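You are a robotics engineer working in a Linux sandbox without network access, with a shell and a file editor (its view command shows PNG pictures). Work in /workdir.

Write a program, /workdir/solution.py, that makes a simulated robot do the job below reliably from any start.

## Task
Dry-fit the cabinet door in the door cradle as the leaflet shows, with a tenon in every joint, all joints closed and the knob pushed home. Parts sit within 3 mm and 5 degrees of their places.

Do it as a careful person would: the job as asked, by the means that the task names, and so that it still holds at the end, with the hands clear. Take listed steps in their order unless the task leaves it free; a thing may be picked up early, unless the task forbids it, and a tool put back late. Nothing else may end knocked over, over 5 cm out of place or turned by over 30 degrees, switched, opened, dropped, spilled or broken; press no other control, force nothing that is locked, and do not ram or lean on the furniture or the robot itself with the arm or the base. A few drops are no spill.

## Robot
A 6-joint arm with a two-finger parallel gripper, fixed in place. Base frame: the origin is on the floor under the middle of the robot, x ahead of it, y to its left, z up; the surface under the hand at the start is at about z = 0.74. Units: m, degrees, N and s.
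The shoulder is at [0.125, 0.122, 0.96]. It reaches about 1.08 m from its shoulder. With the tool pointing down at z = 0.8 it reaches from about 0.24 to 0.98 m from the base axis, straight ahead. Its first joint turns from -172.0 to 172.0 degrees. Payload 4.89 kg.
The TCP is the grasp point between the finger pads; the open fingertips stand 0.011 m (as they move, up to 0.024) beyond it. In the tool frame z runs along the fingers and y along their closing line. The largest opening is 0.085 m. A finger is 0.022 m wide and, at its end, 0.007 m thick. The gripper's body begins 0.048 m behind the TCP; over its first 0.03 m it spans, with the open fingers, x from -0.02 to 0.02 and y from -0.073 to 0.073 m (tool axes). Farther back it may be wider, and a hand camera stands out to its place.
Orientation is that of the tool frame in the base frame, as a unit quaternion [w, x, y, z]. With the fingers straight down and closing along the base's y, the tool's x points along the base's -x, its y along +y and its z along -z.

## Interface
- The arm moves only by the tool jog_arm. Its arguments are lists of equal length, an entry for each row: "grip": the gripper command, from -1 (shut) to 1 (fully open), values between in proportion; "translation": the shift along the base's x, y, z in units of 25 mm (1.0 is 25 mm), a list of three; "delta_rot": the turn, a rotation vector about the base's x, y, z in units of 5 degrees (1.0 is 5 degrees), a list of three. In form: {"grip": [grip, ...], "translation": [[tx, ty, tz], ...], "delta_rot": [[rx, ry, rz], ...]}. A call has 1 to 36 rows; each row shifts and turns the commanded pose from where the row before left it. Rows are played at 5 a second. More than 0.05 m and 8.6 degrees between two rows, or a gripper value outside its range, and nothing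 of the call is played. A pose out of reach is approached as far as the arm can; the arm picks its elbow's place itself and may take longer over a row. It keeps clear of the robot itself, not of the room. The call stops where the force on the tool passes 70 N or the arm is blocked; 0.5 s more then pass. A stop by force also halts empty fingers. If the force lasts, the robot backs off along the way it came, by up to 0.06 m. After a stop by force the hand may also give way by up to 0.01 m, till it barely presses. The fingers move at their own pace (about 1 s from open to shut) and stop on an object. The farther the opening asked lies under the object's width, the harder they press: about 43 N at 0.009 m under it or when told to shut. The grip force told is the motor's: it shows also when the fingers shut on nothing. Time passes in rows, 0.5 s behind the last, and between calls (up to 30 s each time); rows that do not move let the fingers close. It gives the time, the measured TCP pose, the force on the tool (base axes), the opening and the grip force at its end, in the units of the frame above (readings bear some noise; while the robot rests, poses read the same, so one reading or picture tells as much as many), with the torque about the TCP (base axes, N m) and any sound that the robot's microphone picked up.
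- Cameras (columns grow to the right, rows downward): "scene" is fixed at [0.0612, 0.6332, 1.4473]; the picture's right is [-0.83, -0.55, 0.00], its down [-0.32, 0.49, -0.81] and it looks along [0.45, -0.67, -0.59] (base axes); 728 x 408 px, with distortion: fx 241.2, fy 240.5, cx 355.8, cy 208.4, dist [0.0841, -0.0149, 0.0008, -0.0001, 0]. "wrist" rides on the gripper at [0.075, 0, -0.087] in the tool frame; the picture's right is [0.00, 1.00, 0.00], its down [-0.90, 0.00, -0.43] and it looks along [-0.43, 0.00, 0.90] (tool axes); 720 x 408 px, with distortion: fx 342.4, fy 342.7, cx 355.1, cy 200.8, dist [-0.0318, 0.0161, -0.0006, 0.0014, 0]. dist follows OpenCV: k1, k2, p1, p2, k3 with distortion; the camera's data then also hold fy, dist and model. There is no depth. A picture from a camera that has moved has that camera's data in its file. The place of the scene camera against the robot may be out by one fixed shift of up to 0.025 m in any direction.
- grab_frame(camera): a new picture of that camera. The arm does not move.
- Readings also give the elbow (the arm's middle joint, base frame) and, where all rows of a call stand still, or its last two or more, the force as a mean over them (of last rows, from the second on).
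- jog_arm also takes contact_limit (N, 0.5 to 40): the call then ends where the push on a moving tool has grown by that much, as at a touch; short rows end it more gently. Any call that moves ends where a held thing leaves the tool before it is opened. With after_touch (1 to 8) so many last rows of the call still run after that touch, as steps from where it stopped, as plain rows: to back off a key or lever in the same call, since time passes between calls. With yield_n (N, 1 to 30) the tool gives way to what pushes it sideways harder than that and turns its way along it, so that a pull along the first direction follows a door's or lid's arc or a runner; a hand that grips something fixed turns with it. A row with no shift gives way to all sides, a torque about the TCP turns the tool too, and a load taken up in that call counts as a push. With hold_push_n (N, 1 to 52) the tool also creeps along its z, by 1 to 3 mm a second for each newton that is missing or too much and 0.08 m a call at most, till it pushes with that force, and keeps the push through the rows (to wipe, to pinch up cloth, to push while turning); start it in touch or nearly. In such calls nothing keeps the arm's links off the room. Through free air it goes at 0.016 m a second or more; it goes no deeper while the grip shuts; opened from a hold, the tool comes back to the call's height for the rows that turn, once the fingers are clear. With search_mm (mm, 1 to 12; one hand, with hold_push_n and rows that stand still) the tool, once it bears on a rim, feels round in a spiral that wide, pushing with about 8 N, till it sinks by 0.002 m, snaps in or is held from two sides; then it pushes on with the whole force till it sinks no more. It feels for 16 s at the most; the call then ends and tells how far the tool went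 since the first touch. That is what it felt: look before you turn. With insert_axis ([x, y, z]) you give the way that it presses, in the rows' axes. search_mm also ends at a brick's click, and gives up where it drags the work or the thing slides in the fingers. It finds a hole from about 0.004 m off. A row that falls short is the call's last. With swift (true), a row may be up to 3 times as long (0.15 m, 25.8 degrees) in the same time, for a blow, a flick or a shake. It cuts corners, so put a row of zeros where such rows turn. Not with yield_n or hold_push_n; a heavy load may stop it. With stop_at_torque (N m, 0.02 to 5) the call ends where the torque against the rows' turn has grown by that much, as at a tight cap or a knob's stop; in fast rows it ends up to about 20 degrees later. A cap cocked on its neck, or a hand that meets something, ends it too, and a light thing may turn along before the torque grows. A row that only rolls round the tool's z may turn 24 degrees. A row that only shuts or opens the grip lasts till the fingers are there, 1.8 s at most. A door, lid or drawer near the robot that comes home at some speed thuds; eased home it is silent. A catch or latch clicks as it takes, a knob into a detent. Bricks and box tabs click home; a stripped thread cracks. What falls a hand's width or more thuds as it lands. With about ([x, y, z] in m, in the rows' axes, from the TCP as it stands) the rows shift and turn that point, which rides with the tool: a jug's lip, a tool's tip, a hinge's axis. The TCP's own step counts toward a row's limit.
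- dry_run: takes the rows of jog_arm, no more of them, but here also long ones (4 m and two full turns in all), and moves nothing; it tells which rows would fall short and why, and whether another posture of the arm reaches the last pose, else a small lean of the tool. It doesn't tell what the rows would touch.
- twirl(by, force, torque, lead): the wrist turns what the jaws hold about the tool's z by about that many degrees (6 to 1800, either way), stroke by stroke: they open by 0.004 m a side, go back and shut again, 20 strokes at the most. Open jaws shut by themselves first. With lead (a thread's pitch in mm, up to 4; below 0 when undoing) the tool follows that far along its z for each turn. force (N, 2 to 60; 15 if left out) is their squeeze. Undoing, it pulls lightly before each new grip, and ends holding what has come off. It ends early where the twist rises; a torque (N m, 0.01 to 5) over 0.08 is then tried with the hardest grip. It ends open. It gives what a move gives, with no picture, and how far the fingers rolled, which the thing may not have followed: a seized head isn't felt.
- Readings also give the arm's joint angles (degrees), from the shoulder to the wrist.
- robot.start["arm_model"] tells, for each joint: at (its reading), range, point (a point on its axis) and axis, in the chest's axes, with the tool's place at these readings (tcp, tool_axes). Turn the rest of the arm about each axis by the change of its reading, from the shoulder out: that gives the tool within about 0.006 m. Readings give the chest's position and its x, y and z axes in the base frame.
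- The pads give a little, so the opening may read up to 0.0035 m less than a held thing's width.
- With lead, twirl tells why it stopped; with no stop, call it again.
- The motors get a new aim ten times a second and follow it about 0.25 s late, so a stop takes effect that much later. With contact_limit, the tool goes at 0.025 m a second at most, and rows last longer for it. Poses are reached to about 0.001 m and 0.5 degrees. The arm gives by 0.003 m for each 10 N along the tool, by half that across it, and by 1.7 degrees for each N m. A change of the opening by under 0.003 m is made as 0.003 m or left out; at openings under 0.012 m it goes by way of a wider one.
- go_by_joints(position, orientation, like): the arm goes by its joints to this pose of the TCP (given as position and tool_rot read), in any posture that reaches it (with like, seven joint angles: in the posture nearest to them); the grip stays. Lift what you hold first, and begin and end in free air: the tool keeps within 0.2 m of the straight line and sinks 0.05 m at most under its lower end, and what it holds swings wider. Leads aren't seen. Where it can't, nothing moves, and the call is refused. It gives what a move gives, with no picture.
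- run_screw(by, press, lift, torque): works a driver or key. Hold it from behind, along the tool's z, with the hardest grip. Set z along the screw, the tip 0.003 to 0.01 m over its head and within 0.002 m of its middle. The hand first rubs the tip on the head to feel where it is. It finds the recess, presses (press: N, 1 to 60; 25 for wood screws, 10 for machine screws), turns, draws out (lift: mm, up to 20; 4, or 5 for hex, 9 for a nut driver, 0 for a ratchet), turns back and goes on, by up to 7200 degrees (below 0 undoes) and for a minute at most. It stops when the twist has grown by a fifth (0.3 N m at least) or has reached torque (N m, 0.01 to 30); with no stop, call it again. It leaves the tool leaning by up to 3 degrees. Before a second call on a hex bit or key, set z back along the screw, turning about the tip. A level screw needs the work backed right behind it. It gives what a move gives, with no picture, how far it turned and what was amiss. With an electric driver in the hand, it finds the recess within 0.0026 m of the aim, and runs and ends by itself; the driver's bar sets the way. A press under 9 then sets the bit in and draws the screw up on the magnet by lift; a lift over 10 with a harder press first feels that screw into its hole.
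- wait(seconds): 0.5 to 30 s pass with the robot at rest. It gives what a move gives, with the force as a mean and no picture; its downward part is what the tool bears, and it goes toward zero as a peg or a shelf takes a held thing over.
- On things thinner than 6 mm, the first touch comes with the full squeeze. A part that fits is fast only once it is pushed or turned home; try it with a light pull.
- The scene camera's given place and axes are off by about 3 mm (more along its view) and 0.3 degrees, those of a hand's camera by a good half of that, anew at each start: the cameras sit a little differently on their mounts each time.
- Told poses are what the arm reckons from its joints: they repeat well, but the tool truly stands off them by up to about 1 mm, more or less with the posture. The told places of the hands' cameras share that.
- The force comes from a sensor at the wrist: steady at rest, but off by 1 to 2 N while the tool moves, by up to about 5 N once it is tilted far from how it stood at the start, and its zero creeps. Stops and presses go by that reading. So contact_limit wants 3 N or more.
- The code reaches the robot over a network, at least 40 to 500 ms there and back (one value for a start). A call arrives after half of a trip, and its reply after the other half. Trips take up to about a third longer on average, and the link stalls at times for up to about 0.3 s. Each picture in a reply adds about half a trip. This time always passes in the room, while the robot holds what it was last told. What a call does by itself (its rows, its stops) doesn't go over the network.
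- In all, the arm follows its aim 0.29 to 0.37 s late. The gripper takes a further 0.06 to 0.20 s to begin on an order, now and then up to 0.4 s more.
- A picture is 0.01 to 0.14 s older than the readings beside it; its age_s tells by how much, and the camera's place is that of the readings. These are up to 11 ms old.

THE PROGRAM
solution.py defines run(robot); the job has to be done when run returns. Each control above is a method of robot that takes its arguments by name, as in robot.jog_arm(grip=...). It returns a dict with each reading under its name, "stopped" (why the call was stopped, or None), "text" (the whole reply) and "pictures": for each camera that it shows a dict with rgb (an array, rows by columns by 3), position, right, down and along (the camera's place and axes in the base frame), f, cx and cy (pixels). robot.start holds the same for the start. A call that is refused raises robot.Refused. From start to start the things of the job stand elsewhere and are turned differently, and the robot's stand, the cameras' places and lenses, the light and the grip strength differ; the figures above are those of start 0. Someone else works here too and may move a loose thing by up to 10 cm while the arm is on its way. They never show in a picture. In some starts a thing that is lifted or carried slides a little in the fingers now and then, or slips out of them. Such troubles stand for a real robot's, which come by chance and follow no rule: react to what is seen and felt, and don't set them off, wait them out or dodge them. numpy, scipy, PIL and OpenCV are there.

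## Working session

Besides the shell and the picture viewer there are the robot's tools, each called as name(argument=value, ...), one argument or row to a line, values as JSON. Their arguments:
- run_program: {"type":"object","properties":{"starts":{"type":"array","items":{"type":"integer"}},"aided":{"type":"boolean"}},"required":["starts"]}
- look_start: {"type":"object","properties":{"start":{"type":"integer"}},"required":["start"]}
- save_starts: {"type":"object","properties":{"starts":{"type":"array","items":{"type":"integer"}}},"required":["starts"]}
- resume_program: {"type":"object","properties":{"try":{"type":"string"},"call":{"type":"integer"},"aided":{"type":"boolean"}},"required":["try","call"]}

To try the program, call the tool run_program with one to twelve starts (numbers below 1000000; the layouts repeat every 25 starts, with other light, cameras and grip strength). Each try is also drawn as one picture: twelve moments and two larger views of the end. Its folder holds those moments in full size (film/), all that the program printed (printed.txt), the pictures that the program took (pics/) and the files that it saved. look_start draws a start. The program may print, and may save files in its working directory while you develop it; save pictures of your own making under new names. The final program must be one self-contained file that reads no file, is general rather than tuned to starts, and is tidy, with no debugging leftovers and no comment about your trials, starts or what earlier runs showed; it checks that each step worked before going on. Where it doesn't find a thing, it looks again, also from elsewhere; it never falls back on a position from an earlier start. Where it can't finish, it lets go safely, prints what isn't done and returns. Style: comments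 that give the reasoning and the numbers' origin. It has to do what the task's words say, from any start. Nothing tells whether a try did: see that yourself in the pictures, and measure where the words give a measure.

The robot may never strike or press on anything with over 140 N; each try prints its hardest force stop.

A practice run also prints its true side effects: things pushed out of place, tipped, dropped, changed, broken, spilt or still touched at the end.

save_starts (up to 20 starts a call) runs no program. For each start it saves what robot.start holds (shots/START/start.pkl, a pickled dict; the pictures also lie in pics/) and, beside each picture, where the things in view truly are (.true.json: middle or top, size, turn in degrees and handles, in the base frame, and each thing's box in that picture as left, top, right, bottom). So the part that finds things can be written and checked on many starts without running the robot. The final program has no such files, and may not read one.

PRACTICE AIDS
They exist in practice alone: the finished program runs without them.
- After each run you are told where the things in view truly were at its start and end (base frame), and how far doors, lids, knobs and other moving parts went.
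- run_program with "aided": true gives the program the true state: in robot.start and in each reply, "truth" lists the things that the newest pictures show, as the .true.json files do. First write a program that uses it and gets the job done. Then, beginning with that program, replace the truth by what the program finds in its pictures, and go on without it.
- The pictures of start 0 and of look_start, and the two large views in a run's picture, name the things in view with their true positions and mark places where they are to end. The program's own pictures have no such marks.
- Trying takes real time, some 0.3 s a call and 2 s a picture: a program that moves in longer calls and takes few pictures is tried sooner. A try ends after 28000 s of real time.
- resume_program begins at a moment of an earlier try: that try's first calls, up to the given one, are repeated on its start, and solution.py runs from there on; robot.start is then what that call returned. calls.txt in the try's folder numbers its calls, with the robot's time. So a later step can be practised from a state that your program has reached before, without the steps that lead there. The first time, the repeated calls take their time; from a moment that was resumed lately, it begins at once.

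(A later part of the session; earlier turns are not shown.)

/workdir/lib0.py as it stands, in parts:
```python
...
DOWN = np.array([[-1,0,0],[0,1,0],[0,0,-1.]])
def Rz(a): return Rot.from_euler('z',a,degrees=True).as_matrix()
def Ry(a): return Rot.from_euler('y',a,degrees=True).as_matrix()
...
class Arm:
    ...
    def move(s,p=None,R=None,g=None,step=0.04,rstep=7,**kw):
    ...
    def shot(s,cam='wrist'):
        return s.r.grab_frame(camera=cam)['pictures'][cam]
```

View /tmp/l0.png

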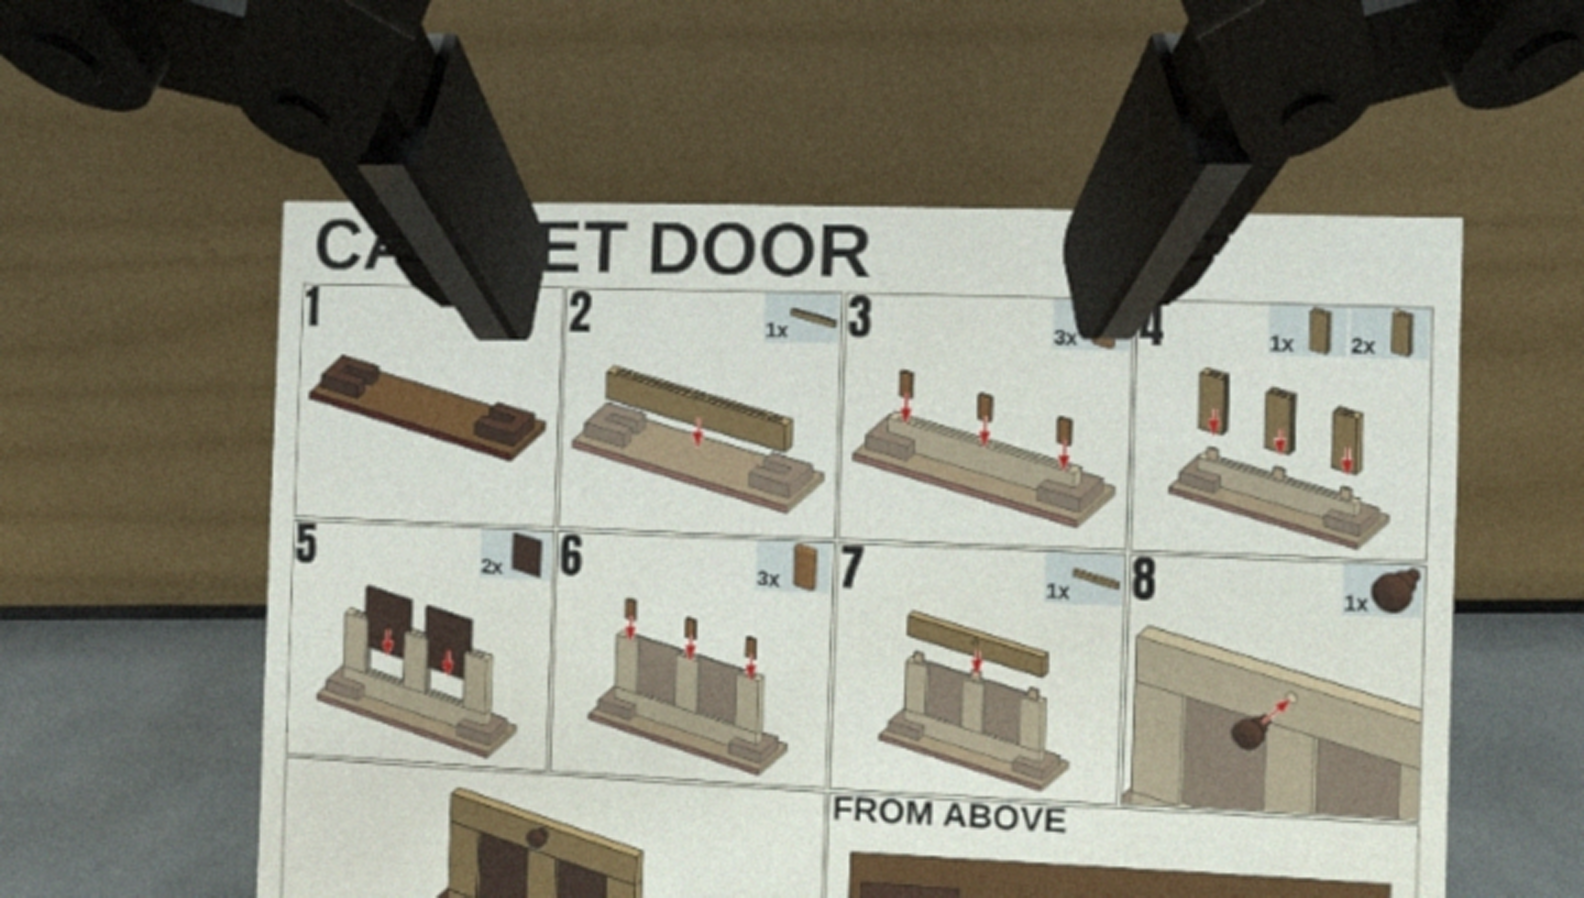

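View /workdir/runs/003_start0/film.png

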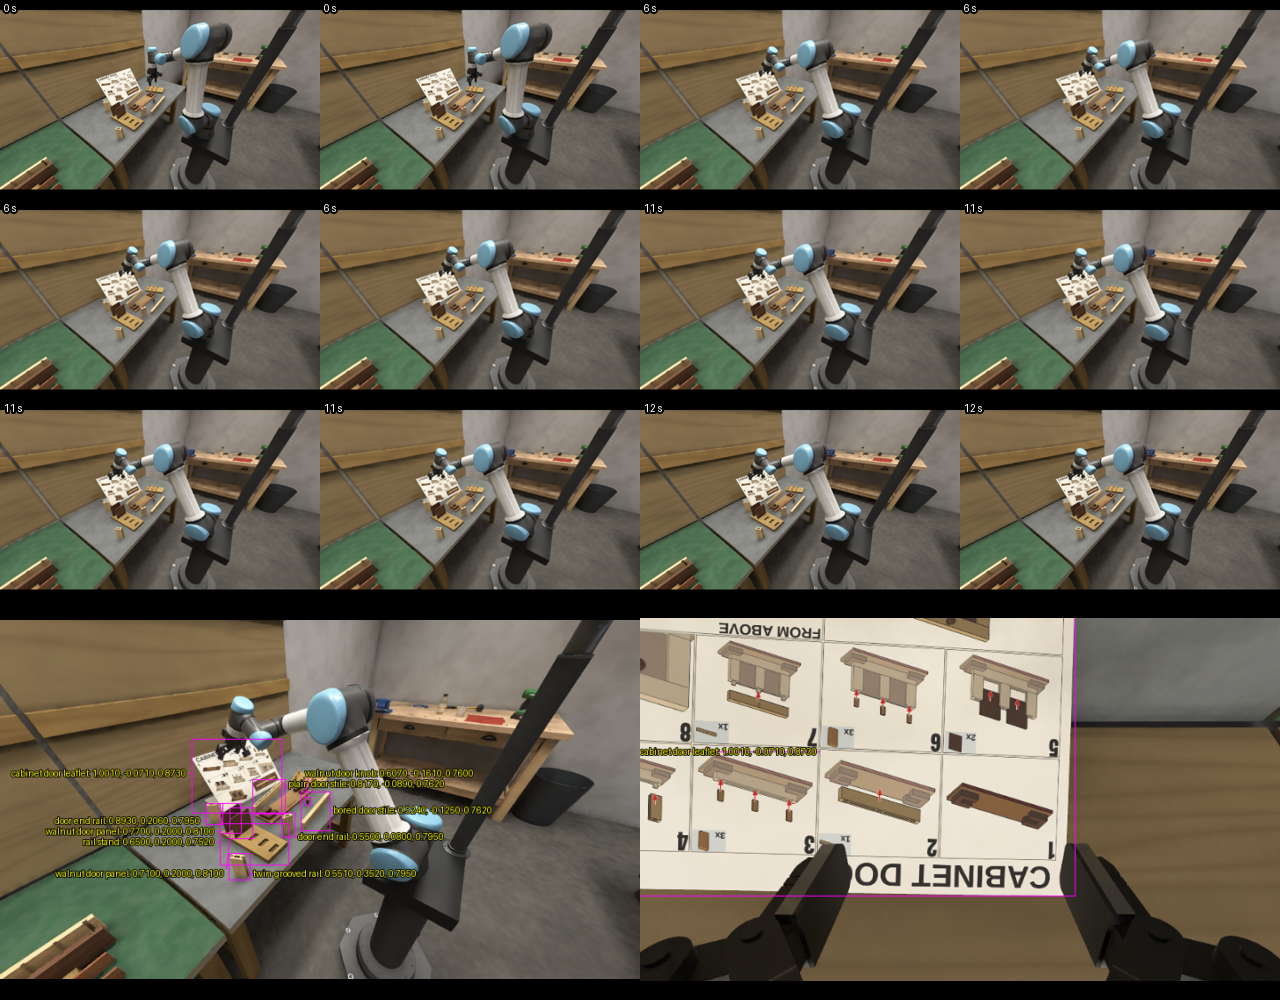

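```bash
cd /workdir; python3 -c "
import cv2,glob
im=cv2.imread('runs/003_start0/pics/003_wrist.png')[::-1,::-1]
cv2.imwrite(f'/tmp/l0.png',cv2.resize(im,None,fx=2.2,fy=2.2,interpolation=cv2.INTER_CUBIC))
"; cat runs/003_start0/calls.txt | cut -c1-200
```

```text
1 1.7 s jog_arm
2 3.9 s jog_arm
3 4.3 s grab_frame
4 6.2 s jog_arm
5 6.6 s grab_frame
6 8.4 s jog_arm
7 8.8 s grab_frame
8 11.0 s jog_arm
9 11.3 s grab_frame
```

View /tmp/l0.png

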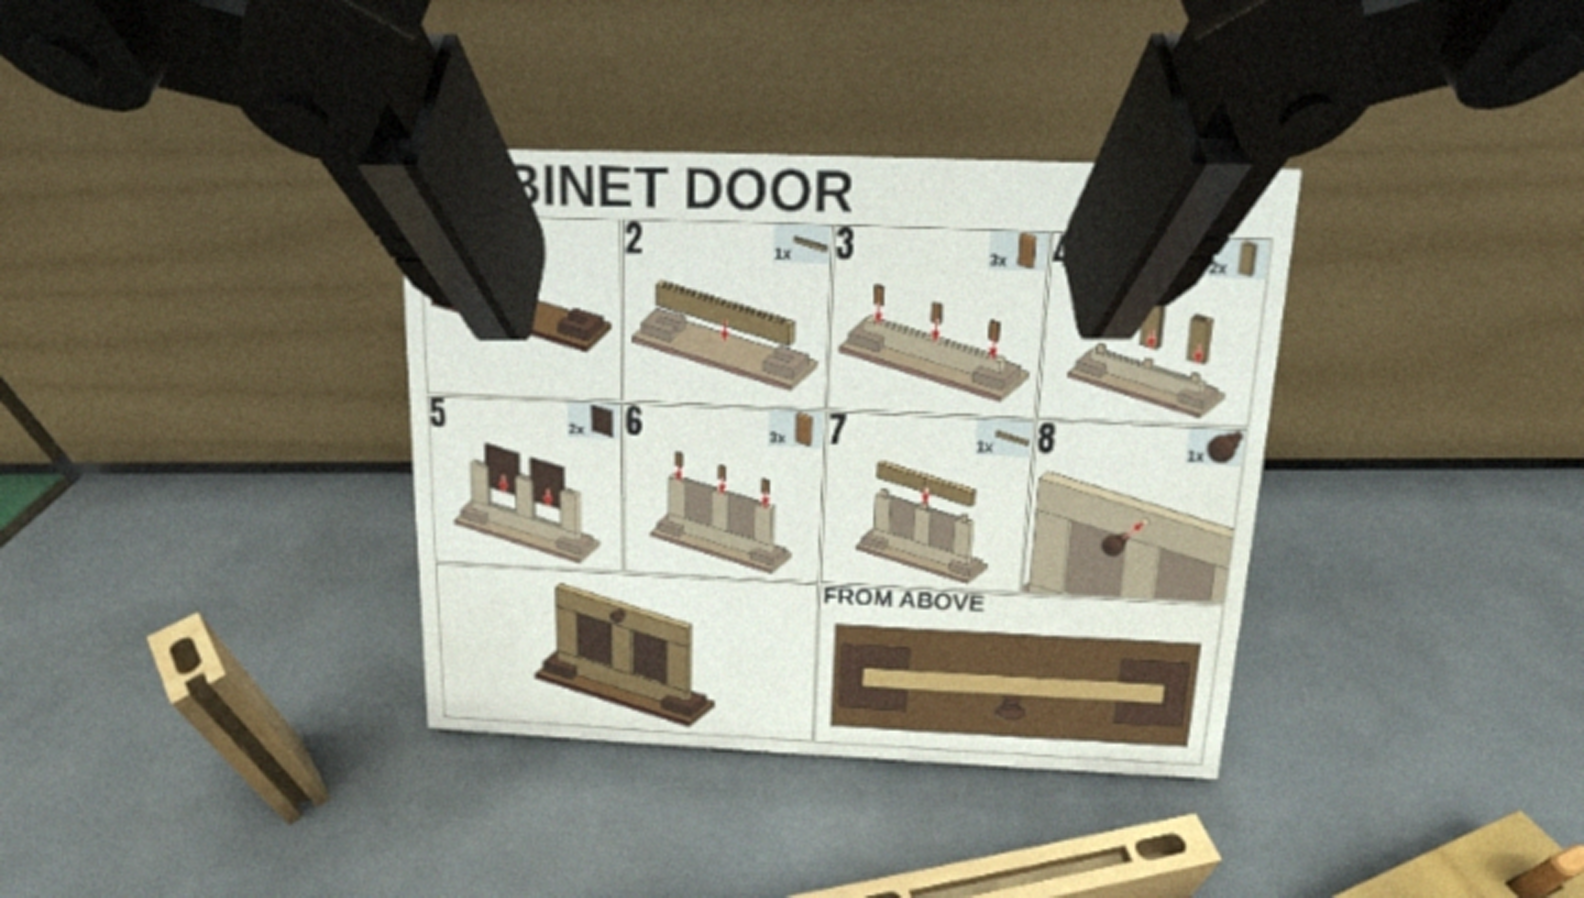

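```bash
cd /workdir; cat > main.py <<'E'
def run(robot):
    a=Arm(robot)
    def look(t,d,tilt=25.5,yaw=0):
        R=Rz(yaw)@Ry(tilt)@DOWN
        al=R@np.array([-0.4314,0,0.9022])
        c=np.array(t)-al*d
        p=c-R@np.array([0.075,0,-0.087])
        a.move([a.p[0],a.p[1],max(a.p[2],0.95)])
        a.move([p[0],p[1],max(p[2],0.95)],R)
        a.move(p); a.shot()
    look([0.69,-0.11,0.752],0.26)
    look([0.69,-0.24,0.77],0.16)
    look([0.69,0.02,0.77],0.16)
    look([0.817,-0.089,0.785],0.19)
    look([0.835,-0.19,0.785],0.14)
    look([0.55,0.08,0.85],0.14)
    look([0.551,0.352,0.85],0.14)
    look([0.74,-0.38,0.79],0.17)
    look([0.74,0.2,0.87],0.18)
    look([0.607,-0.161,0.76],0.16,tilt=-25,yaw=90)
    look([0.524,-0.125,0.762],0.2,tilt=-15,yaw=0)
    look([0.524,-0.125,0.762],0.22,tilt=60,yaw=0)
    look([0.69,-0.24,0.76],0.18,tilt=-15,yaw=-90)
    look([0.69,-0.24,0.76],0.18,tilt=-15,yaw=0)
E
cat lib0.py main.py > solution.py
```

```text
(no output)
```

run_program(
  starts=[0],
  aided=true,
)

```text
start 0: the program ran to its end; ended at 98 s after 56 calls; force stops 0; side effects: none; picture: runs/004_start0/film.png
truly, at the start (base frame, m): plain door stile middle [0.817, -0.089, 0.762], turned 100.0 degrees; bored door stile middle [0.524, -0.125, 0.762], turned 96.0 degrees; door end rail middle [0.55, 0.08, 0.795], turned 67.0 degrees; beech tenon middle [0.706, -0.358, 0.772], turned -71.0 degrees; beech tenon middle [0.779, -0.401, 0.772], turned -71.0 degrees; twin-grooved rail middle [0.551, 0.352, 0.795], turned -156.0 degrees; beech tenon middle [0.727, -0.419, 0.772], turned -71.0 degrees; door end rail middle [0.893, 0.206, 0.795], turned -136.0 degrees; beech tenon middle [0.758, -0.34, 0.772], turned -71.0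 degrees; walnut door panel middle [0.71, 0.2, 0.81], turned -90.0 degrees; walnut door panel middle [0.77, 0.2, 0.81], turned -90.0 degrees; walnut door knob middle [0.607, -0.161, 0.76], turned 156.0 degrees; tenon block middle [0.74, -0.38, 0.752], turned -71.0 degrees; rail stand middle [0.65, 0.2, 0.752], turned -90.0 degrees; cabinet door leaflet middle [1.001, -0.071, 0.873], turned -94.0 degrees
truly, at the end (base frame, m): plain door stile middle [0.817, -0.089, 0.762], turned 100.0 degrees; bored door stile middle [0.524, -0.125, 0.762], turned 96.0 degrees; door end rail middle [0.55, 0.08, 0.795], turned 67.0 degrees; beech tenon middle [0.706, -0.358, 0.772], turned -71.0 degrees; beech tenon middle [0.779, -0.401, 0.772], turned -71.0 degrees; twin-grooved rail middle [0.551, 0.352, 0.795], turned -156.0 degrees; door end rail middle [0.893, 0.206, 0.795], turned -136.0 degrees; beech tenon middle [0.758, -0.34, 0.772], turned -71.0 degrees; beech tenon middle [0.831, -0.383, 0.772], turned -71.0 degrees; walnut door panel middle [0.71, 0.2, 0.81], turned -90.0 degrees; walnut door panel middle [0.77, 0.2, 0.81], turned -90.0 degrees; walnut door knob middle [0.607, -0.161, 0.76], turned 156.0 degrees; tenon block middle [0.74, -0.38, 0.752], turned -71.0 degrees; rail stand middle [0.65, 0.2, 0.752], turned -90.0 degrees; cabinet door leaflet middle [1.001, -0.071, 0.873], turned -94.0 degrees
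54, 1.2742] | joints allow a turn about the tool's z of: [180.0, -160.0] | chest position: [-0.0002, -0.0001, 0.96] | chest axes: [[1.0, 0.0, 0.0], [0.0, 1.0, 0.0], [0.0, 0.0, 1.0]]
time_s: 87.7 | position: [0.6568, -0.1149, 0.9497] | tool_rot: [0.095, 0.7, 0.701, -0.096] | wrist_force: [-0.6, 0.5, -0.1] | ft_torque: [-0.08, -0.1, 0.03] | grip_width: 0.0852 | finger_force: 0.1 | joint angles: [-17.7, 19.2, 0.0, 99.3, 123.2, 104.8, 71.6] | elbow: [0.1949, -0.036, 1.361] | joints allow a turn about the tool's z of: [100.0, -240.0] | chest position: [-0.0002, -0.0001, 0.96] | chest axes: [[1.0, 0.0, 0.0], [0.0, 1.0, 0.0], [0.0, 0.0, 1.0]]
time_s: 89.4 | position: [0.6566, -0.1142, 0.8318] | tool_rot: [0.095, 0.7, 0.701, -0.097] | wrist_force: [-0.2, 0.5, -0.1] | ft_torque: [-0.07, -0.03, 0.02] | grip_width: 0.0852 | finger_force: 0.1 | joint angles: [-17.6, 28.9, 0.0, 105.7, 139.3, 104.9, 71.6] | elbow: [0.258, -0.056, 1.3322] | joints allow a turn about the tool's z of: [100.0, -240.0] | chest position: [-0.0002, -0.0001, 0.96] | chest axes: [[1.0, 0.0, 0.0], [0.0, 1.0, 0.0], [0.0, 0.0, 1.0]]
time_s: 91.6 | position: [0.6568, -0.1145, 0.9497] | tool_rot: [0.095, 0.7, 0.701, -0.096] | wrist_force: [-0.4, 0.4, -0.5] | ft_torque: [-0.08, -0.06, 0.0] | grip_width: 0.0852 | finger_force: 0.1 | joint angles: [-17.7, 19.2, 0.0, 99.3, 123.3, 104.8, 71.6] | elbow: [0.1951, -0.036, 1.3609] | joints allow a turn about the tool's z of: [100.0, -240.0] | chest position: [-0.0002, -0.0001, 0.96] | chest axes: [[1.0, 0.0, 0.0], [0.0, 1.0, 0.0], [0.0, 0.0, 1.0]]
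time_s: 95.2 | position: [0.6347, -0.1367, 0.9493] | tool_rot: [0.136, -0.001, 0.991, -0.001] | wrist_force: [0.5, 1.0, 0.3] | ft_torque: [-0.1, 0.09, -0.03] | grip_width: 0.0852 | finger_force: 0.1 | joint angles: [-29.6, 11.8, 0.0, 111.9, 137.4, 82.5, -28.9] | elbow: [0.1389, -0.0369, 1.376] | joints allow a turn about the tool's z of: [200.0, -140.0] | chest position: [-0.0002, -0.0001, 0.96] | chest axes: [[1.0, 0.0, 0.0], [0.0, 1.0, 0.0], [0.0, 0.0, 1.0]]
time_s: 96.8 | position: [0.6338, -0.1367, 0.8312] | tool_rot: [0.135, -0.001, 0.991, -0.002] | wrist_force: [0.4, 0.9, 0.7] | ft_torque: [-0.1, 0.1, -0.02] | grip_width: 0.0852 | finger_force: 0.0 | joint angles: [-29.7, 23.6, 0.0, 118.2, 155.5, 82.5, -28.9] | elbow: [0.2119, -0.078, 1.3491] | joints allow a turn about the tool's z of: [200.0, -140.0] | chest position: [-0.0002, -0.0001, 0.96] | chest axes: [[1.0, 0.0, 0.0], [0.0, 1.0, 0.0], [0.0, 0.0, 1.0]]
```

```bash
cd /workdir; cut -d'|' -f1-4,9- runs/004_start0/printed.txt | sed 's/| chest position.*//' | sed 's/| elbow[^|]*//' | sed -n '18,42p' | cut -c1-330; cat > mont.py <<'E'
import cv2,glob,sys,numpy as np
def mont(fs,out,cols=2,sc=1.0):
    ims=[]
    for f in fs:
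        im=cv2.imread(f) if isinstance(f,str) else f
        im=cv2.resize(im,None,fx=sc,fy=sc,interpolation=cv2.INTER_CUBIC if sc>1 else cv2.INTER_AREA)
        if isinstance(f,str): cv2.putText(im,'/'.join(f.split('/')[-3::2]),(5,18),0,0.55,(0,255,255),1)
        ims.append(im)
    h=max(i.shape[0] for i in ims); w=max(i.shape[1] for i in ims)
    ims=[np.pad(i,((0,h-i.shape[0]),(0,w-i.shape[1]),(0,0))) for i in ims]
    while len(ims)%cols: ims.append(np.zeros_like(ims[0]))
    cv2.imwrite(out,np.vstack([np.hstack(ims[i:i+cols]) for i in range(0,len(ims),cols)]))
if __name__=='__main__':
    mont(sys.argv[4:],sys.argv[1],int(sys.argv[2]),float(sys.argv[3]))
E
ls runs/004_start0/pics/*wrist.png; python3 mont.py /tmp/m0.png 2 1 $(ls runs/004_start0/pics/*wrist.png | sed -n 2,7p);  python3 mont.py /tmp/m1.png 2 1 $(ls runs/004_start0/pics/*wrist.png | sed -n 8,15p)
```

```text
time_s: 35.4 | position: [0.5472, 0.1814, 0.8786] | tool_rot: [-0.217, 0.0, 0.976, 0.001] | wrist_force: [-0.4, -0.7, 0.4] | joints allow a turn about the tool's z of: [170.0, -180.0] 
time_s: 37.4 | position: [0.5472, 0.1815, 0.9493] | tool_rot: [-0.216, 0.0, 0.976, 0.001] | wrist_force: [-0.5, -0.6, 0.3] | joints allow a turn about the tool's z of: [170.0, -180.0] 
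time_s: 40.8 | position: [0.5483, 0.453, 0.9492] | tool_rot: [-0.216, 0.0, 0.976, 0.001] | wrist_force: [-0.5, -1.1, 0.4] | joints allow a turn about the tool's z of: [150.0, -200.0] 
time_s: 43.1 | position: [0.5479, 0.4542, 0.8788] | tool_rot: [-0.216, 0.0, 0.976, 0.001] | wrist_force: [-0.3, -0.9, 0.7] | joints allow a turn about the tool's z of: [150.0, -200.0] 
time_s: 45.1 | position: [0.5479, 0.4541, 0.9494] | tool_rot: [-0.216, 0.0, 0.976, 0.001] | wrist_force: [-0.3, -0.9, 0.4] | joints allow a turn about the tool's z of: [150.0, -200.0] 
time_s: 49.9 | position: [0.7361, -0.2779, 0.9493] | tool_rot: [-0.217, 0.0, 0.976, 0.002] | wrist_force: [-0.3, -0.7, 0.6] | joints allow a turn about the tool's z of: [200.0, -140.0] 
time_s: 51.5 | position: [0.7358, -0.2779, 0.8485] | tool_rot: [-0.217, 0.0, 0.976, 0.001] | wrist_force: [-0.4, -0.8, 0.6] | joints allow a turn about the tool's z of: [200.0, -140.0] 
time_s: 53.7 | position: [0.7359, -0.2771, 0.9496] | tool_rot: [-0.216, 0.0, 0.976, 0.0] | wrist_force: [-0.5, -0.7, 0.3] | joints allow a turn about the tool's z of: [200.0, -140.0] 
time_s: 57.8 | position: [0.7362, 0.3031, 0.9494] | tool_rot: [-0.216, 0.0, 0.976, -0.001] | wrist_force: [-0.5, -0.7, 0.4] | joints allow a turn about the tool's z of: [160.0, -180.0] 
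time_s: 59.0 | position: [0.7361, 0.3031, 0.9382] | tool_rot: [-0.216, 0.0, 0.976, 0.001] | wrist_force: [-0.4, -0.6, 0.6] | joints allow a turn about the tool's z of: [160.0, -180.0] 
time_s: 60.8 | position: [0.7362, 0.3029, 0.9493] | tool_rot: [-0.216, 0.0, 0.976, 0.001] | wrist_force: [-0.6, -1.0, 0.1] | joints allow a turn about the tool's z of: [160.0, -180.0] 
time_s: 64.8 | position: [0.5726, -0.0766, 0.9492] | tool_rot: [-0.158, 0.69, -0.689, -0.156] | wrist_force: [0.2, -0.1, 1.2] | joints allow a turn about the tool's z of: [300.0, -40.0] 
time_s: 66.6 | position: [0.5728, -0.076, 0.8138] | tool_rot: [0.157, -0.69, 0.69, 0.157] | wrist_force: [0.2, -0.1, 1.4] | joints allow a turn about the tool's z of: [300.0, -40.0] 
time_s: 69.0 | position: [0.5731, -0.0769, 0.9494] | tool_rot: [0.157, -0.69, 0.69, 0.154] | wrist_force: [0.4, -0.4, 0.9] | joints allow a turn about the tool's z of: [300.0, -40.0] 
time_s: 72.6 | position: [0.4541, -0.0219, 0.9494] | tool_rot: [0.136, -0.001, 0.991, -0.002] | wrist_force: [0.3, 0.7, -0.1] | joints allow a turn about the tool's z of: [200.0, -140.0] 
time_s: 74.3 | position: [0.4539, -0.0224, 0.8485] | tool_rot: [0.135, -0.002, 0.991, -0.001] | wrist_force: [0.0, 0.9, 0.6] | joints allow a turn about the tool's z of: [200.0, -140.0] 
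time_s: 76.5 | position: [0.4548, -0.0221, 0.9491] | tool_rot: [0.136, -0.001, 0.991, -0.002] | wrist_force: [0.4, 0.8, -0.1] | joints allow a turn about the tool's z of: [200.0, -140.0] 
time_s: 79.7 | position: [0.5768, -0.022, 0.9493] | tool_rot: [-0.495, -0.001, 0.869, -0.003] | wrist_force: [-0.5, -2.1, 1.5] | joints allow a turn about the tool's z of: [180.0, -160.0] 
time_s: 81.3 | position: [0.5766, -0.0223, 0.8342] | tool_rot: [-0.498, 0.0, 0.867, -0.002] | wrist_force: [-0.4, -2.0, 1.4] | joints allow a turn about the tool's z of: [180.0, -160.0] 
time_s: 83.4 | position: [0.5766, -0.0221, 0.9492] | tool_rot: [-0.495, -0.001, 0.869, -0.003] | wrist_force: [-0.4, -1.9, 0.9] | joints allow a turn about the tool's z of: [180.0, -160.0] 
time_s: 87.7 | position: [0.6568, -0.1149, 0.9497] | tool_rot: [0.095, 0.7, 0.701, -0.096] | wrist_force: [-0.6, 0.5, -0.1] | joints allow a turn about the tool's z of: [100.0, -240.0] 
time_s: 89.4 | position: [0.6566, -0.1142, 0.8318] | tool_rot: [0.095, 0.7, 0.701, -0.097] | wrist_force: [-0.2, 0.5, -0.1] | joints allow a turn about the tool's z of: [100.0, -240.0] 
time_s: 91.6 | position: [0.6568, -0.1145, 0.9497] | tool_rot: [0.095, 0.7, 0.701, -0.096] | wrist_force: [-0.4, 0.4, -0.5] | joints allow a turn about the tool's z of: [100.0, -240.0] 
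time_s: 95.2 | position: [0.6347, -0.1367, 0.9493] | tool_rot: [0.136, -0.001, 0.991, -0.001] | wrist_force: [0.5, 1.0, 0.3] | joints allow a turn about the tool's z of: [200.0, -140.0] 
time_s: 96.8 | position: [0.6338, -0.1367, 0.8312] | tool_rot: [0.135, -0.001, 0.991, -0.002] | wrist_force: [0.4, 0.9, 0.7] | joints allow a turn about the tool's z of: [200.0, -140.0] 
runs/004_start0/pics/000_wrist.png
runs/004_start0/pics/004_wrist.png
runs/004_start0/pics/009_wrist.png
runs/004_start0/pics/014_wrist.png
runs/004_start0/pics/019_wrist.png
runs/004_start0/pics/024_wrist.png
runs/004_start0/pics/029_wrist.png
runs/004_start0/pics/035_wrist.png
runs/004_start0/pics/040_wrist.png
runs/004_start0/pics/045_wrist.png
runs/004_start0/pics/050_wrist.png
runs/004_start0/pics/055_wrist.png
runs/004_start0/pics/060_wrist.png
runs/004_start0/pics/065_wrist.png
runs/004_start0/pics/070_wrist.png
```

View /tmp/m0.png

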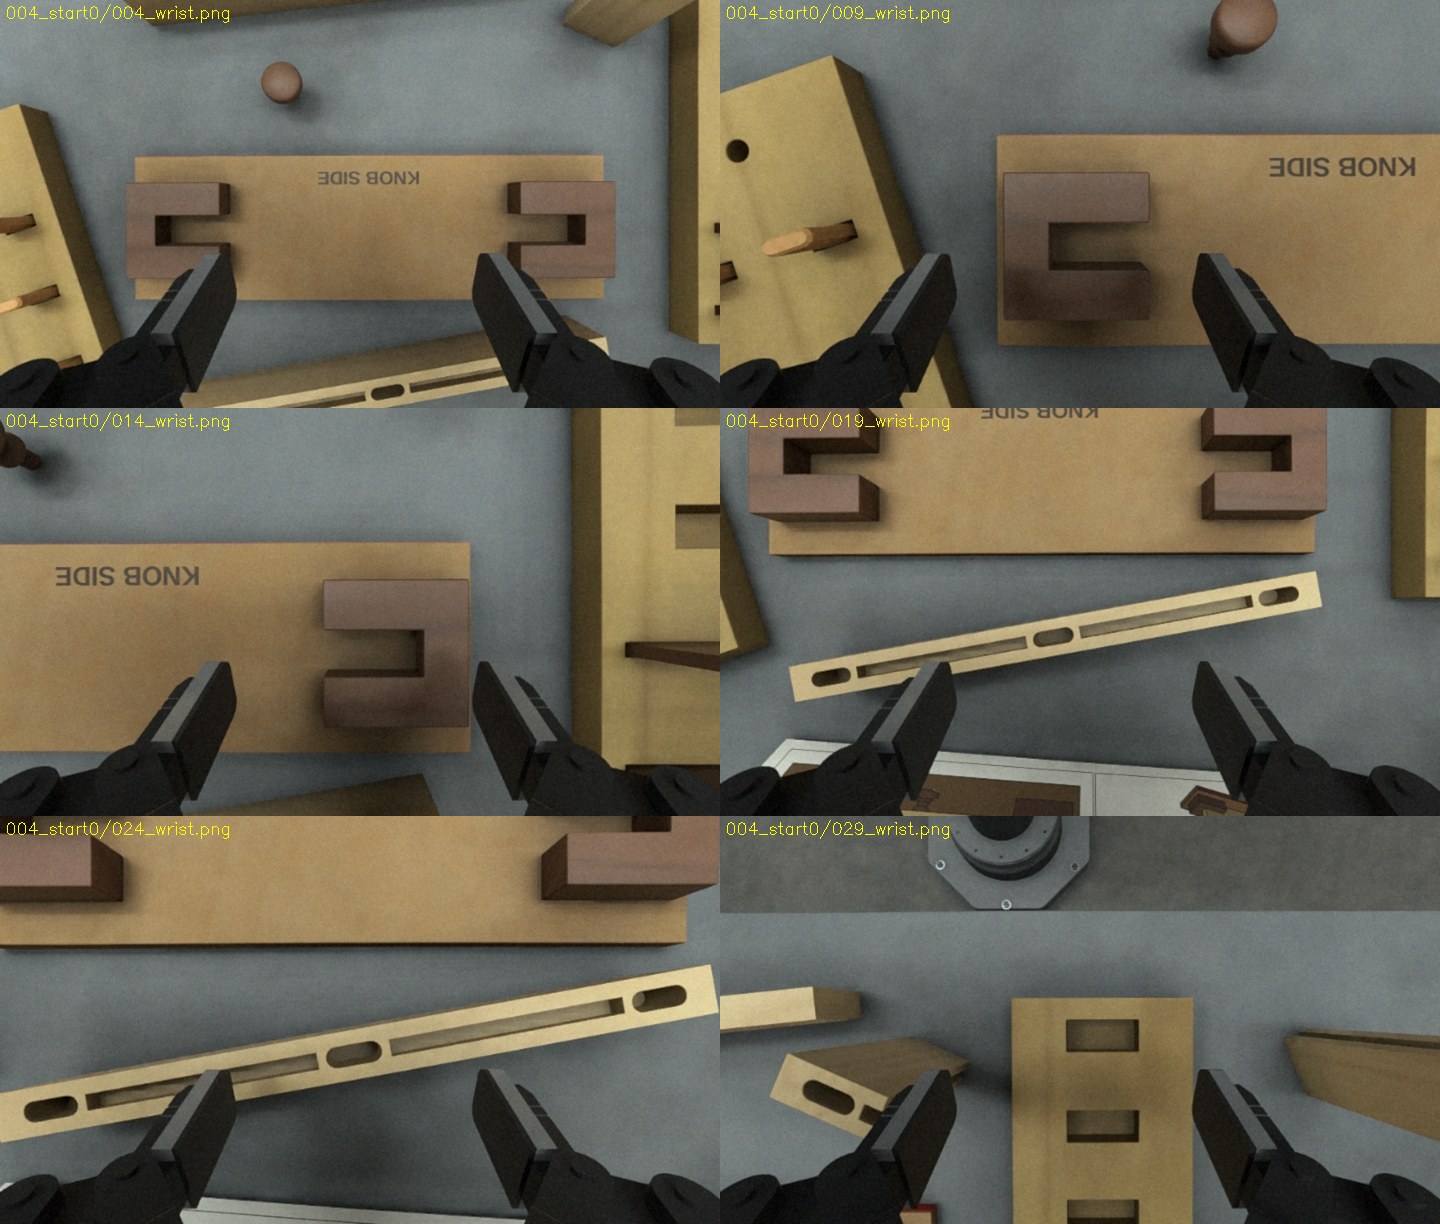

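View /tmp/m1.png

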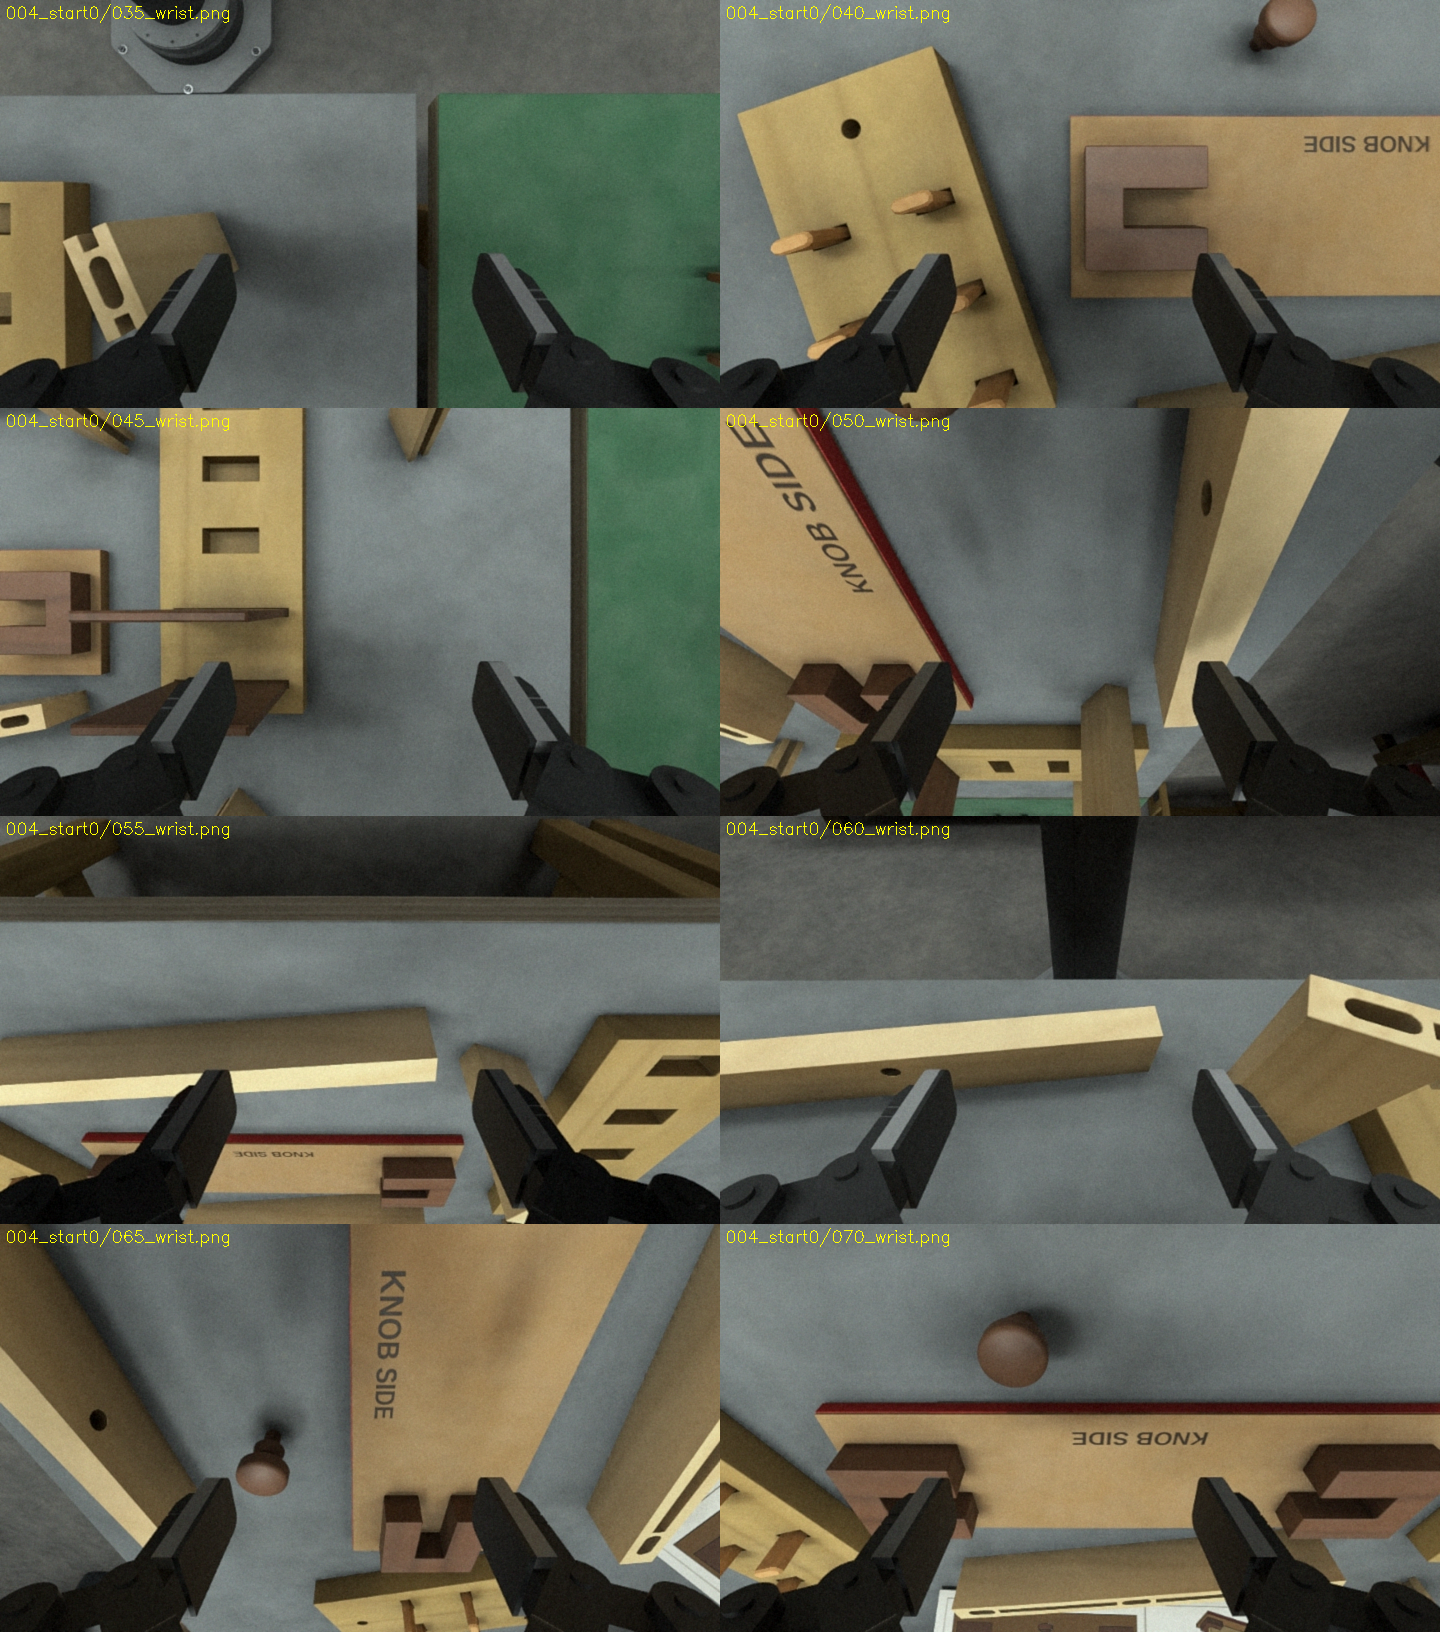

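```bash
cd /workdir; sed 's/| chest position.*//' runs/004_start0/printed.txt| sed 's/| elbow[^|]*//' | sed -n '10,16p' | cut -c1-700; python3 mont.py /tmp/m2.png 3 0.7 shots/{2,3,4,5,6,7,8,9,10}/pics/000_scene.png
```

```text
time_s: 19.2 | position: [0.7202, 0.0198, 0.9502] | tool_rot: [-0.22, 0.001, 0.976, -0.001] | wrist_force: [-0.2, -0.9, 0.3] | ft_torque: [0.06, -0.03, -0.05] | grip_width: 0.0852 | finger_force: 0.1 | joint angles: [-8.6, 40.5, 0.0, 60.0, 75.4, 93.8, -7.6] | joints allow a turn about the tool's z of: [180.0, -160.0] 
time_s: 21.3 | position: [0.8323, -0.0781, 0.9496] | tool_rot: [-0.219, 0.001, 0.976, -0.001] | wrist_force: [-0.7, -0.9, 0.3] | ft_torque: [0.07, -0.11, -0.04] | grip_width: 0.0852 | finger_force: 0.0 | joint angles: [-13.8, 71.3, 0.0, 1.7, 48.5, 96.0, -12.4] | out of reach, approached as far as the arm can: row 5 (row 5: joint 3 at its end (1 is at the shoulder); short by 0.019 m and 0.0 degrees) | joints allow a turn about the tool's z of: [180.0, -160.0] 
time_s: 22.9 | position: [0.8316, -0.0772, 0.8638] | tool_rot: [-0.222, 0.001, 0.975, -0.002] | wrist_force: [0.2, -0.7, 0.4] | ft_torque: [0.04, -0.02, -0.02] | grip_width: 0.0852 | finger_force: 0.1 | joint angles: [-13.8, 65.5, 0.0, 26.2, 66.8, 96.0, -12.3] | joints allow a turn about the tool's z of: [180.0, -160.0] 
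time_s: 25.1 | position: [0.8324, -0.0769, 0.9503] | tool_rot: [-0.218, 0.0, 0.976, -0.002] | wrist_force: [-0.2, -0.9, 0.7] | ft_torque: [0.06, -0.05, -0.05] | grip_width: 0.0852 | finger_force: 0.1 | joint angles: [-13.7, 71.4, 0.0, 1.5, 48.4, 96.0, -12.4] | joints allow a turn about the tool's z of: [180.0, -160.0] 
time_s: 26.5 | position: [0.8321, -0.0887, 0.9497] | tool_rot: [-0.217, 0.0, 0.976, 0.001] | wrist_force: [-0.2, -0.6, 0.4] | ft_torque: [0.03, -0.05, -0.03] | grip_width: 0.0852 | finger_force: 0.0 | joint angles: [-14.6, 71.5, 0.0, 1.4, 48.6, 96.0, -13.3] | out of reach, approached as far as the arm can: row 1 (row 1: joint 3 at its end (1 is at the shoulder); short by 0.023 m and 0.0 degrees) | joints allow a turn about the tool's z of: [180.0, -160.0] 
time_s: 28.4 | position: [0.8318, -0.0889, 0.8132] | tool_rot: [-0.218, 0.0, 0.976, 0.001] | wrist_force: [-0.2, -0.7, 0.3] | ft_torque: [0.04, -0.06, -0.04] | grip_width: 0.0852 | finger_force: 0.1 | joint angles: [-14.6, 66.6, 0.0, 31.5, 73.6, 96.0, -13.3] | joints allow a turn about the tool's z of: [180.0, -160.0] 
time_s: 30.7 | position: [0.8325, -0.0884, 0.949] | tool_rot: [-0.215, 0.0, 0.977, 0.001] | wrist_force: [-0.4, -1.0, 0.5] | ft_torque: [0.1, -0.07, -0.06] | grip_width: 0.0852 | finger_force: 0.1 | joint angles: [-14.5, 69.8, 0.0, 4.9, 50.6, 96.0, -13.3] | joints allow a turn about the tool's z of: [180.0, -160.0] 
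```

View /tmp/m2.png

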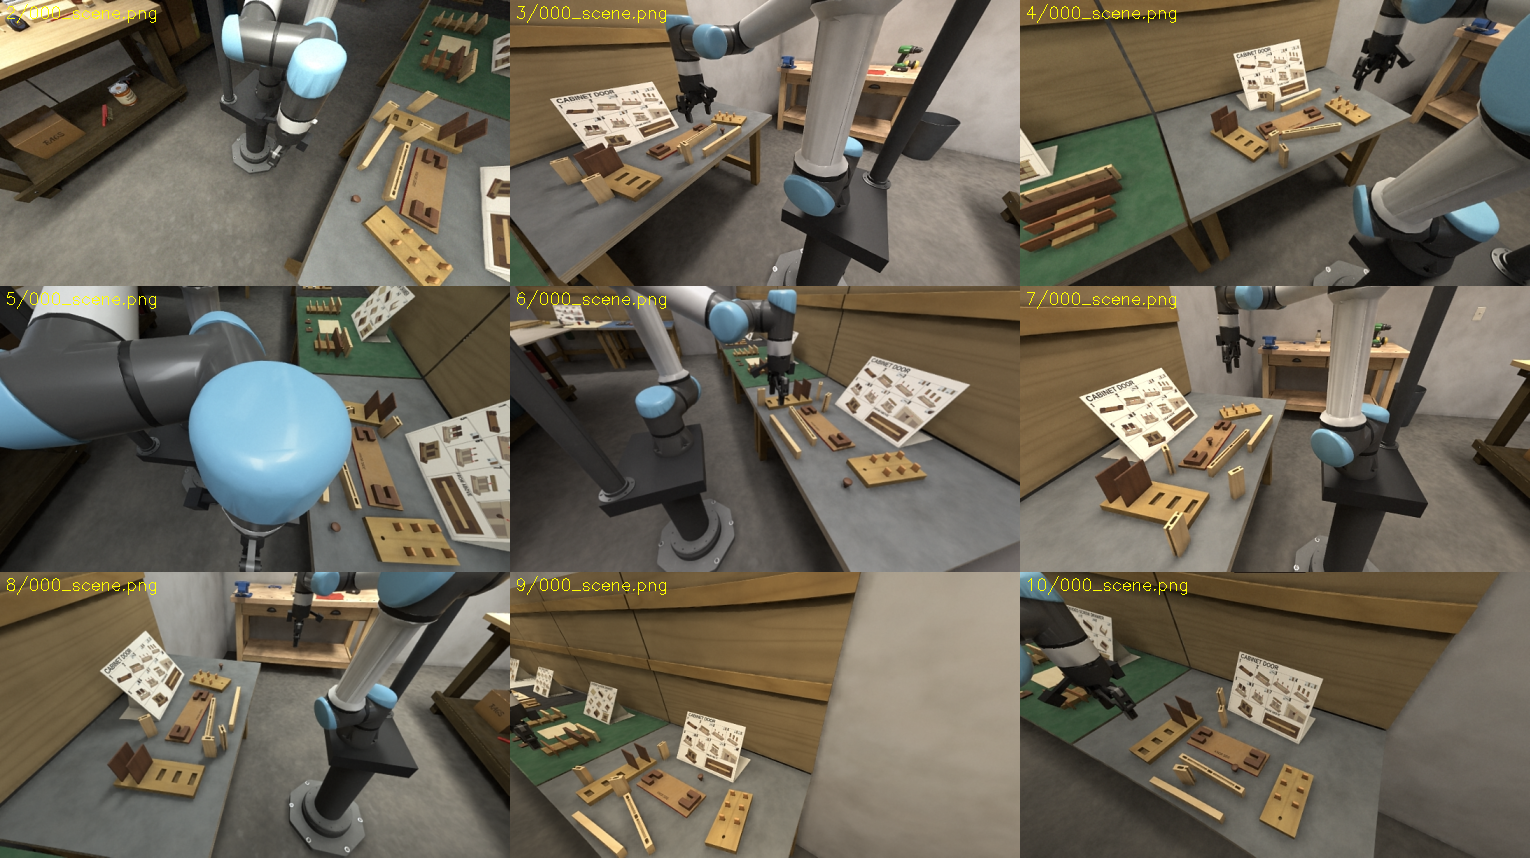

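```bash
cd /workdir; cat > lib0.py <<'E'
import numpy as np, cv2, json, pickle
from scipy.spatial.transform import Rotation as Rot
DOWN = np.array([[-1,0,0],[0,1,0],[0,0,-1.]])
def Rz(a): return Rot.from_euler('z',a,degrees=True).as_matrix()
def Ry(a): return Rot.from_euler('y',a,degrees=True).as_matrix()
def Rx(a): return Rot.from_euler('x',a,degrees=True).as_matrix()
def q2R(q): return Rot.from_quat([q[1],q[2],q[3],q[0]]).as_matrix()
def stretch(p,R):
    z=R[:,2]; w=np.array(p)-0.242*z-np.array([0.06,0,0.96])
    q1=np.arctan2(w[1],w[0])-np.arcsin(0.134/np.hypot(w[0],w[1]))
    n=np.array([-np.sin(q1),np.cos(q1),0]); a=np.cross(z,n); a/=np.linalg.norm(a)
    return np.linalg.norm(w-0.1*a-0.134*n)
def brief(r):
    t=r['text'].split('\n')
    keep=[l for l in t if not l.startswith(('chest','elbow','joint','truth'))]
    return ' | '.join(keep)
class Arm:
    def __init__(s,robot):
        s.r=robot; s.last=robot.start; s.g=1.0; s.shots=[]; s.verbose=True
    @property
    def p(s): return np.array(s.last['position'])
    @property
    def R(s): return q2R(s.last['tool_rot'])
    def move(s,p=None,R=None,g=None,step=0.04,rstep=7,hold=1,**kw):
        p=s.p if p is None else np.array(p,float); R=s.R if R is None else R; g=s.g if g is None else g
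        d=p-s.p; rv=Rot.from_matrix(R@s.R.T).as_rotvec(degrees=True)
        n=int(max(1,np.ceil(np.linalg.norm(d)/step),np.ceil(np.linalg.norm(rv)/rstep)))
        k=n
        while k>0:
            m=min(k,34); k-=m; h=hold if k==0 else 0
            s.last=s.r.jog_arm(grip=[g]*(m+h),translation=[list(d/n/0.025)]*m+[[0,0,0]]*h,delta_rot=[list(rv/n/5)]*m+[[0,0,0]]*h,**kw)
            if s.last['stopped']: break
        s.g=g
        if s.verbose: print('err',np.round((s.p-p)*1000,1),np.round(Rot.from_matrix(s.R@R.T).as_rotvec(degrees=True),2),brief(s.last))
        return s.last
    def shot(s,cam='wrist',tag=''):
        r=s.r.grab_frame(camera=cam)
        pic=r['pictures'][cam]
        s.shots.append(dict(pic=pic,tag=tag,rd={k:v for k,v in r.items() if k!='pictures'},last={k:v for k,v in s.last.items() if k!='pictures'}))
        return pic
    def save(s): pickle.dump(s.shots,open('shots.pkl','wb'))
    def look(a,t,d,tilt=25.5,yaw=0,tag='',zs=0.95):
        R=Rz(yaw)@Ry(tilt)@DOWN
        al=R@np.array([-0.4314,0,0.9022])
        c=np.array(t)-al*d
        p=c-R@np.array([0.075,0,-0.087])
        if max(stretch(p,R),stretch([p[0],p[1],max(p[2],zs)],R))>0.812: print('skip',tag,stretch(p,R)); return
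        if a.p[2]<zs-0.005: a.move([a.p[0],a.p[1],zs])
        y0=np.degrees(np.arctan2(-a.R[0,1],a.R[1,1]))
        if abs(yaw-y0)>150: a.move(None,Rz((yaw+y0)/2)@DOWN)
        a.move([p[0],p[1],max(p[2],zs)],R)
        a.move(p,R,hold=2); a.shot(tag=tag)
E
cat > main.py <<'E'
def run(robot):
    a=Arm(robot)
    look=a.look
    for yaw in (0,90,-90): look([0.69,-0.11,0.752],0.27,yaw=yaw,tilt=15,tag='cradle')
    for yaw,t in ((0,20),(90,10),(-90,-5)):
        look([0.69,-0.24,0.777],0.15,yaw=yaw,tilt=t,tag='cradleA')
    for yaw,t in ((-90,10),(0,20),(90,-5)):
        look([0.69,0.02,0.777],0.15,yaw=yaw,tilt=t,tag='cradleB')
    for yaw,t in ((90,20),(0,5),(-90,0)):
        look([0.817,-0.089,0.785],0.2,yaw=yaw,tilt=t,tag='stile')
    look([0.838,-0.205,0.785],0.135,tilt=10,yaw=0,tag='stile')
    look([0.817,-0.089,0.785],0.135,tilt=20,yaw=0,tag='stile')
    look([0.797,0.03,0.785],0.135,tilt=20,yaw=0,tag='stile')
    for yaw,t in ((0,25),(67,0),(-113,-5),(-23,-10)):
        look([0.55,0.08,0.85],0.135,yaw=yaw,tilt=t,tag='rail')
    for yaw,t in ((0,25),(114,0),(24,-10)):
        look([0.551,0.352,0.85],0.135,yaw=yaw,tilt=t,tag='twin')
    for yaw,t in ((0,0),(90,0)):
        look([0.74,0.2,0.87],0.15,yaw=yaw,tilt=t,tag='panel')
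    for yaw,t in ((19,25),(19,-15),(-71,-15),(109,0)):
        look([0.706,-0.358,0.785],0.135,yaw=yaw,tilt=t,tag='tenon')
    look([0.607,-0.161,0.76],0.16,tilt=-28,yaw=90,tag='knob')
    look([0.607,-0.161,0.76],0.16,tilt=-28,yaw=-90,tag='knob')
    look([0.607,-0.161,0.76],0.15,tilt=25,yaw=0,tag='knob')
    look([0.534,-0.125,0.762],0.16,tilt=60,yaw=0,tag='bored')
    look([0.524,-0.125,0.762],0.25,tilt=45,yaw=0,tag='bored')
    a.save()
E
cat lib0.py main.py > solution.py
```

```text
(no output)
```

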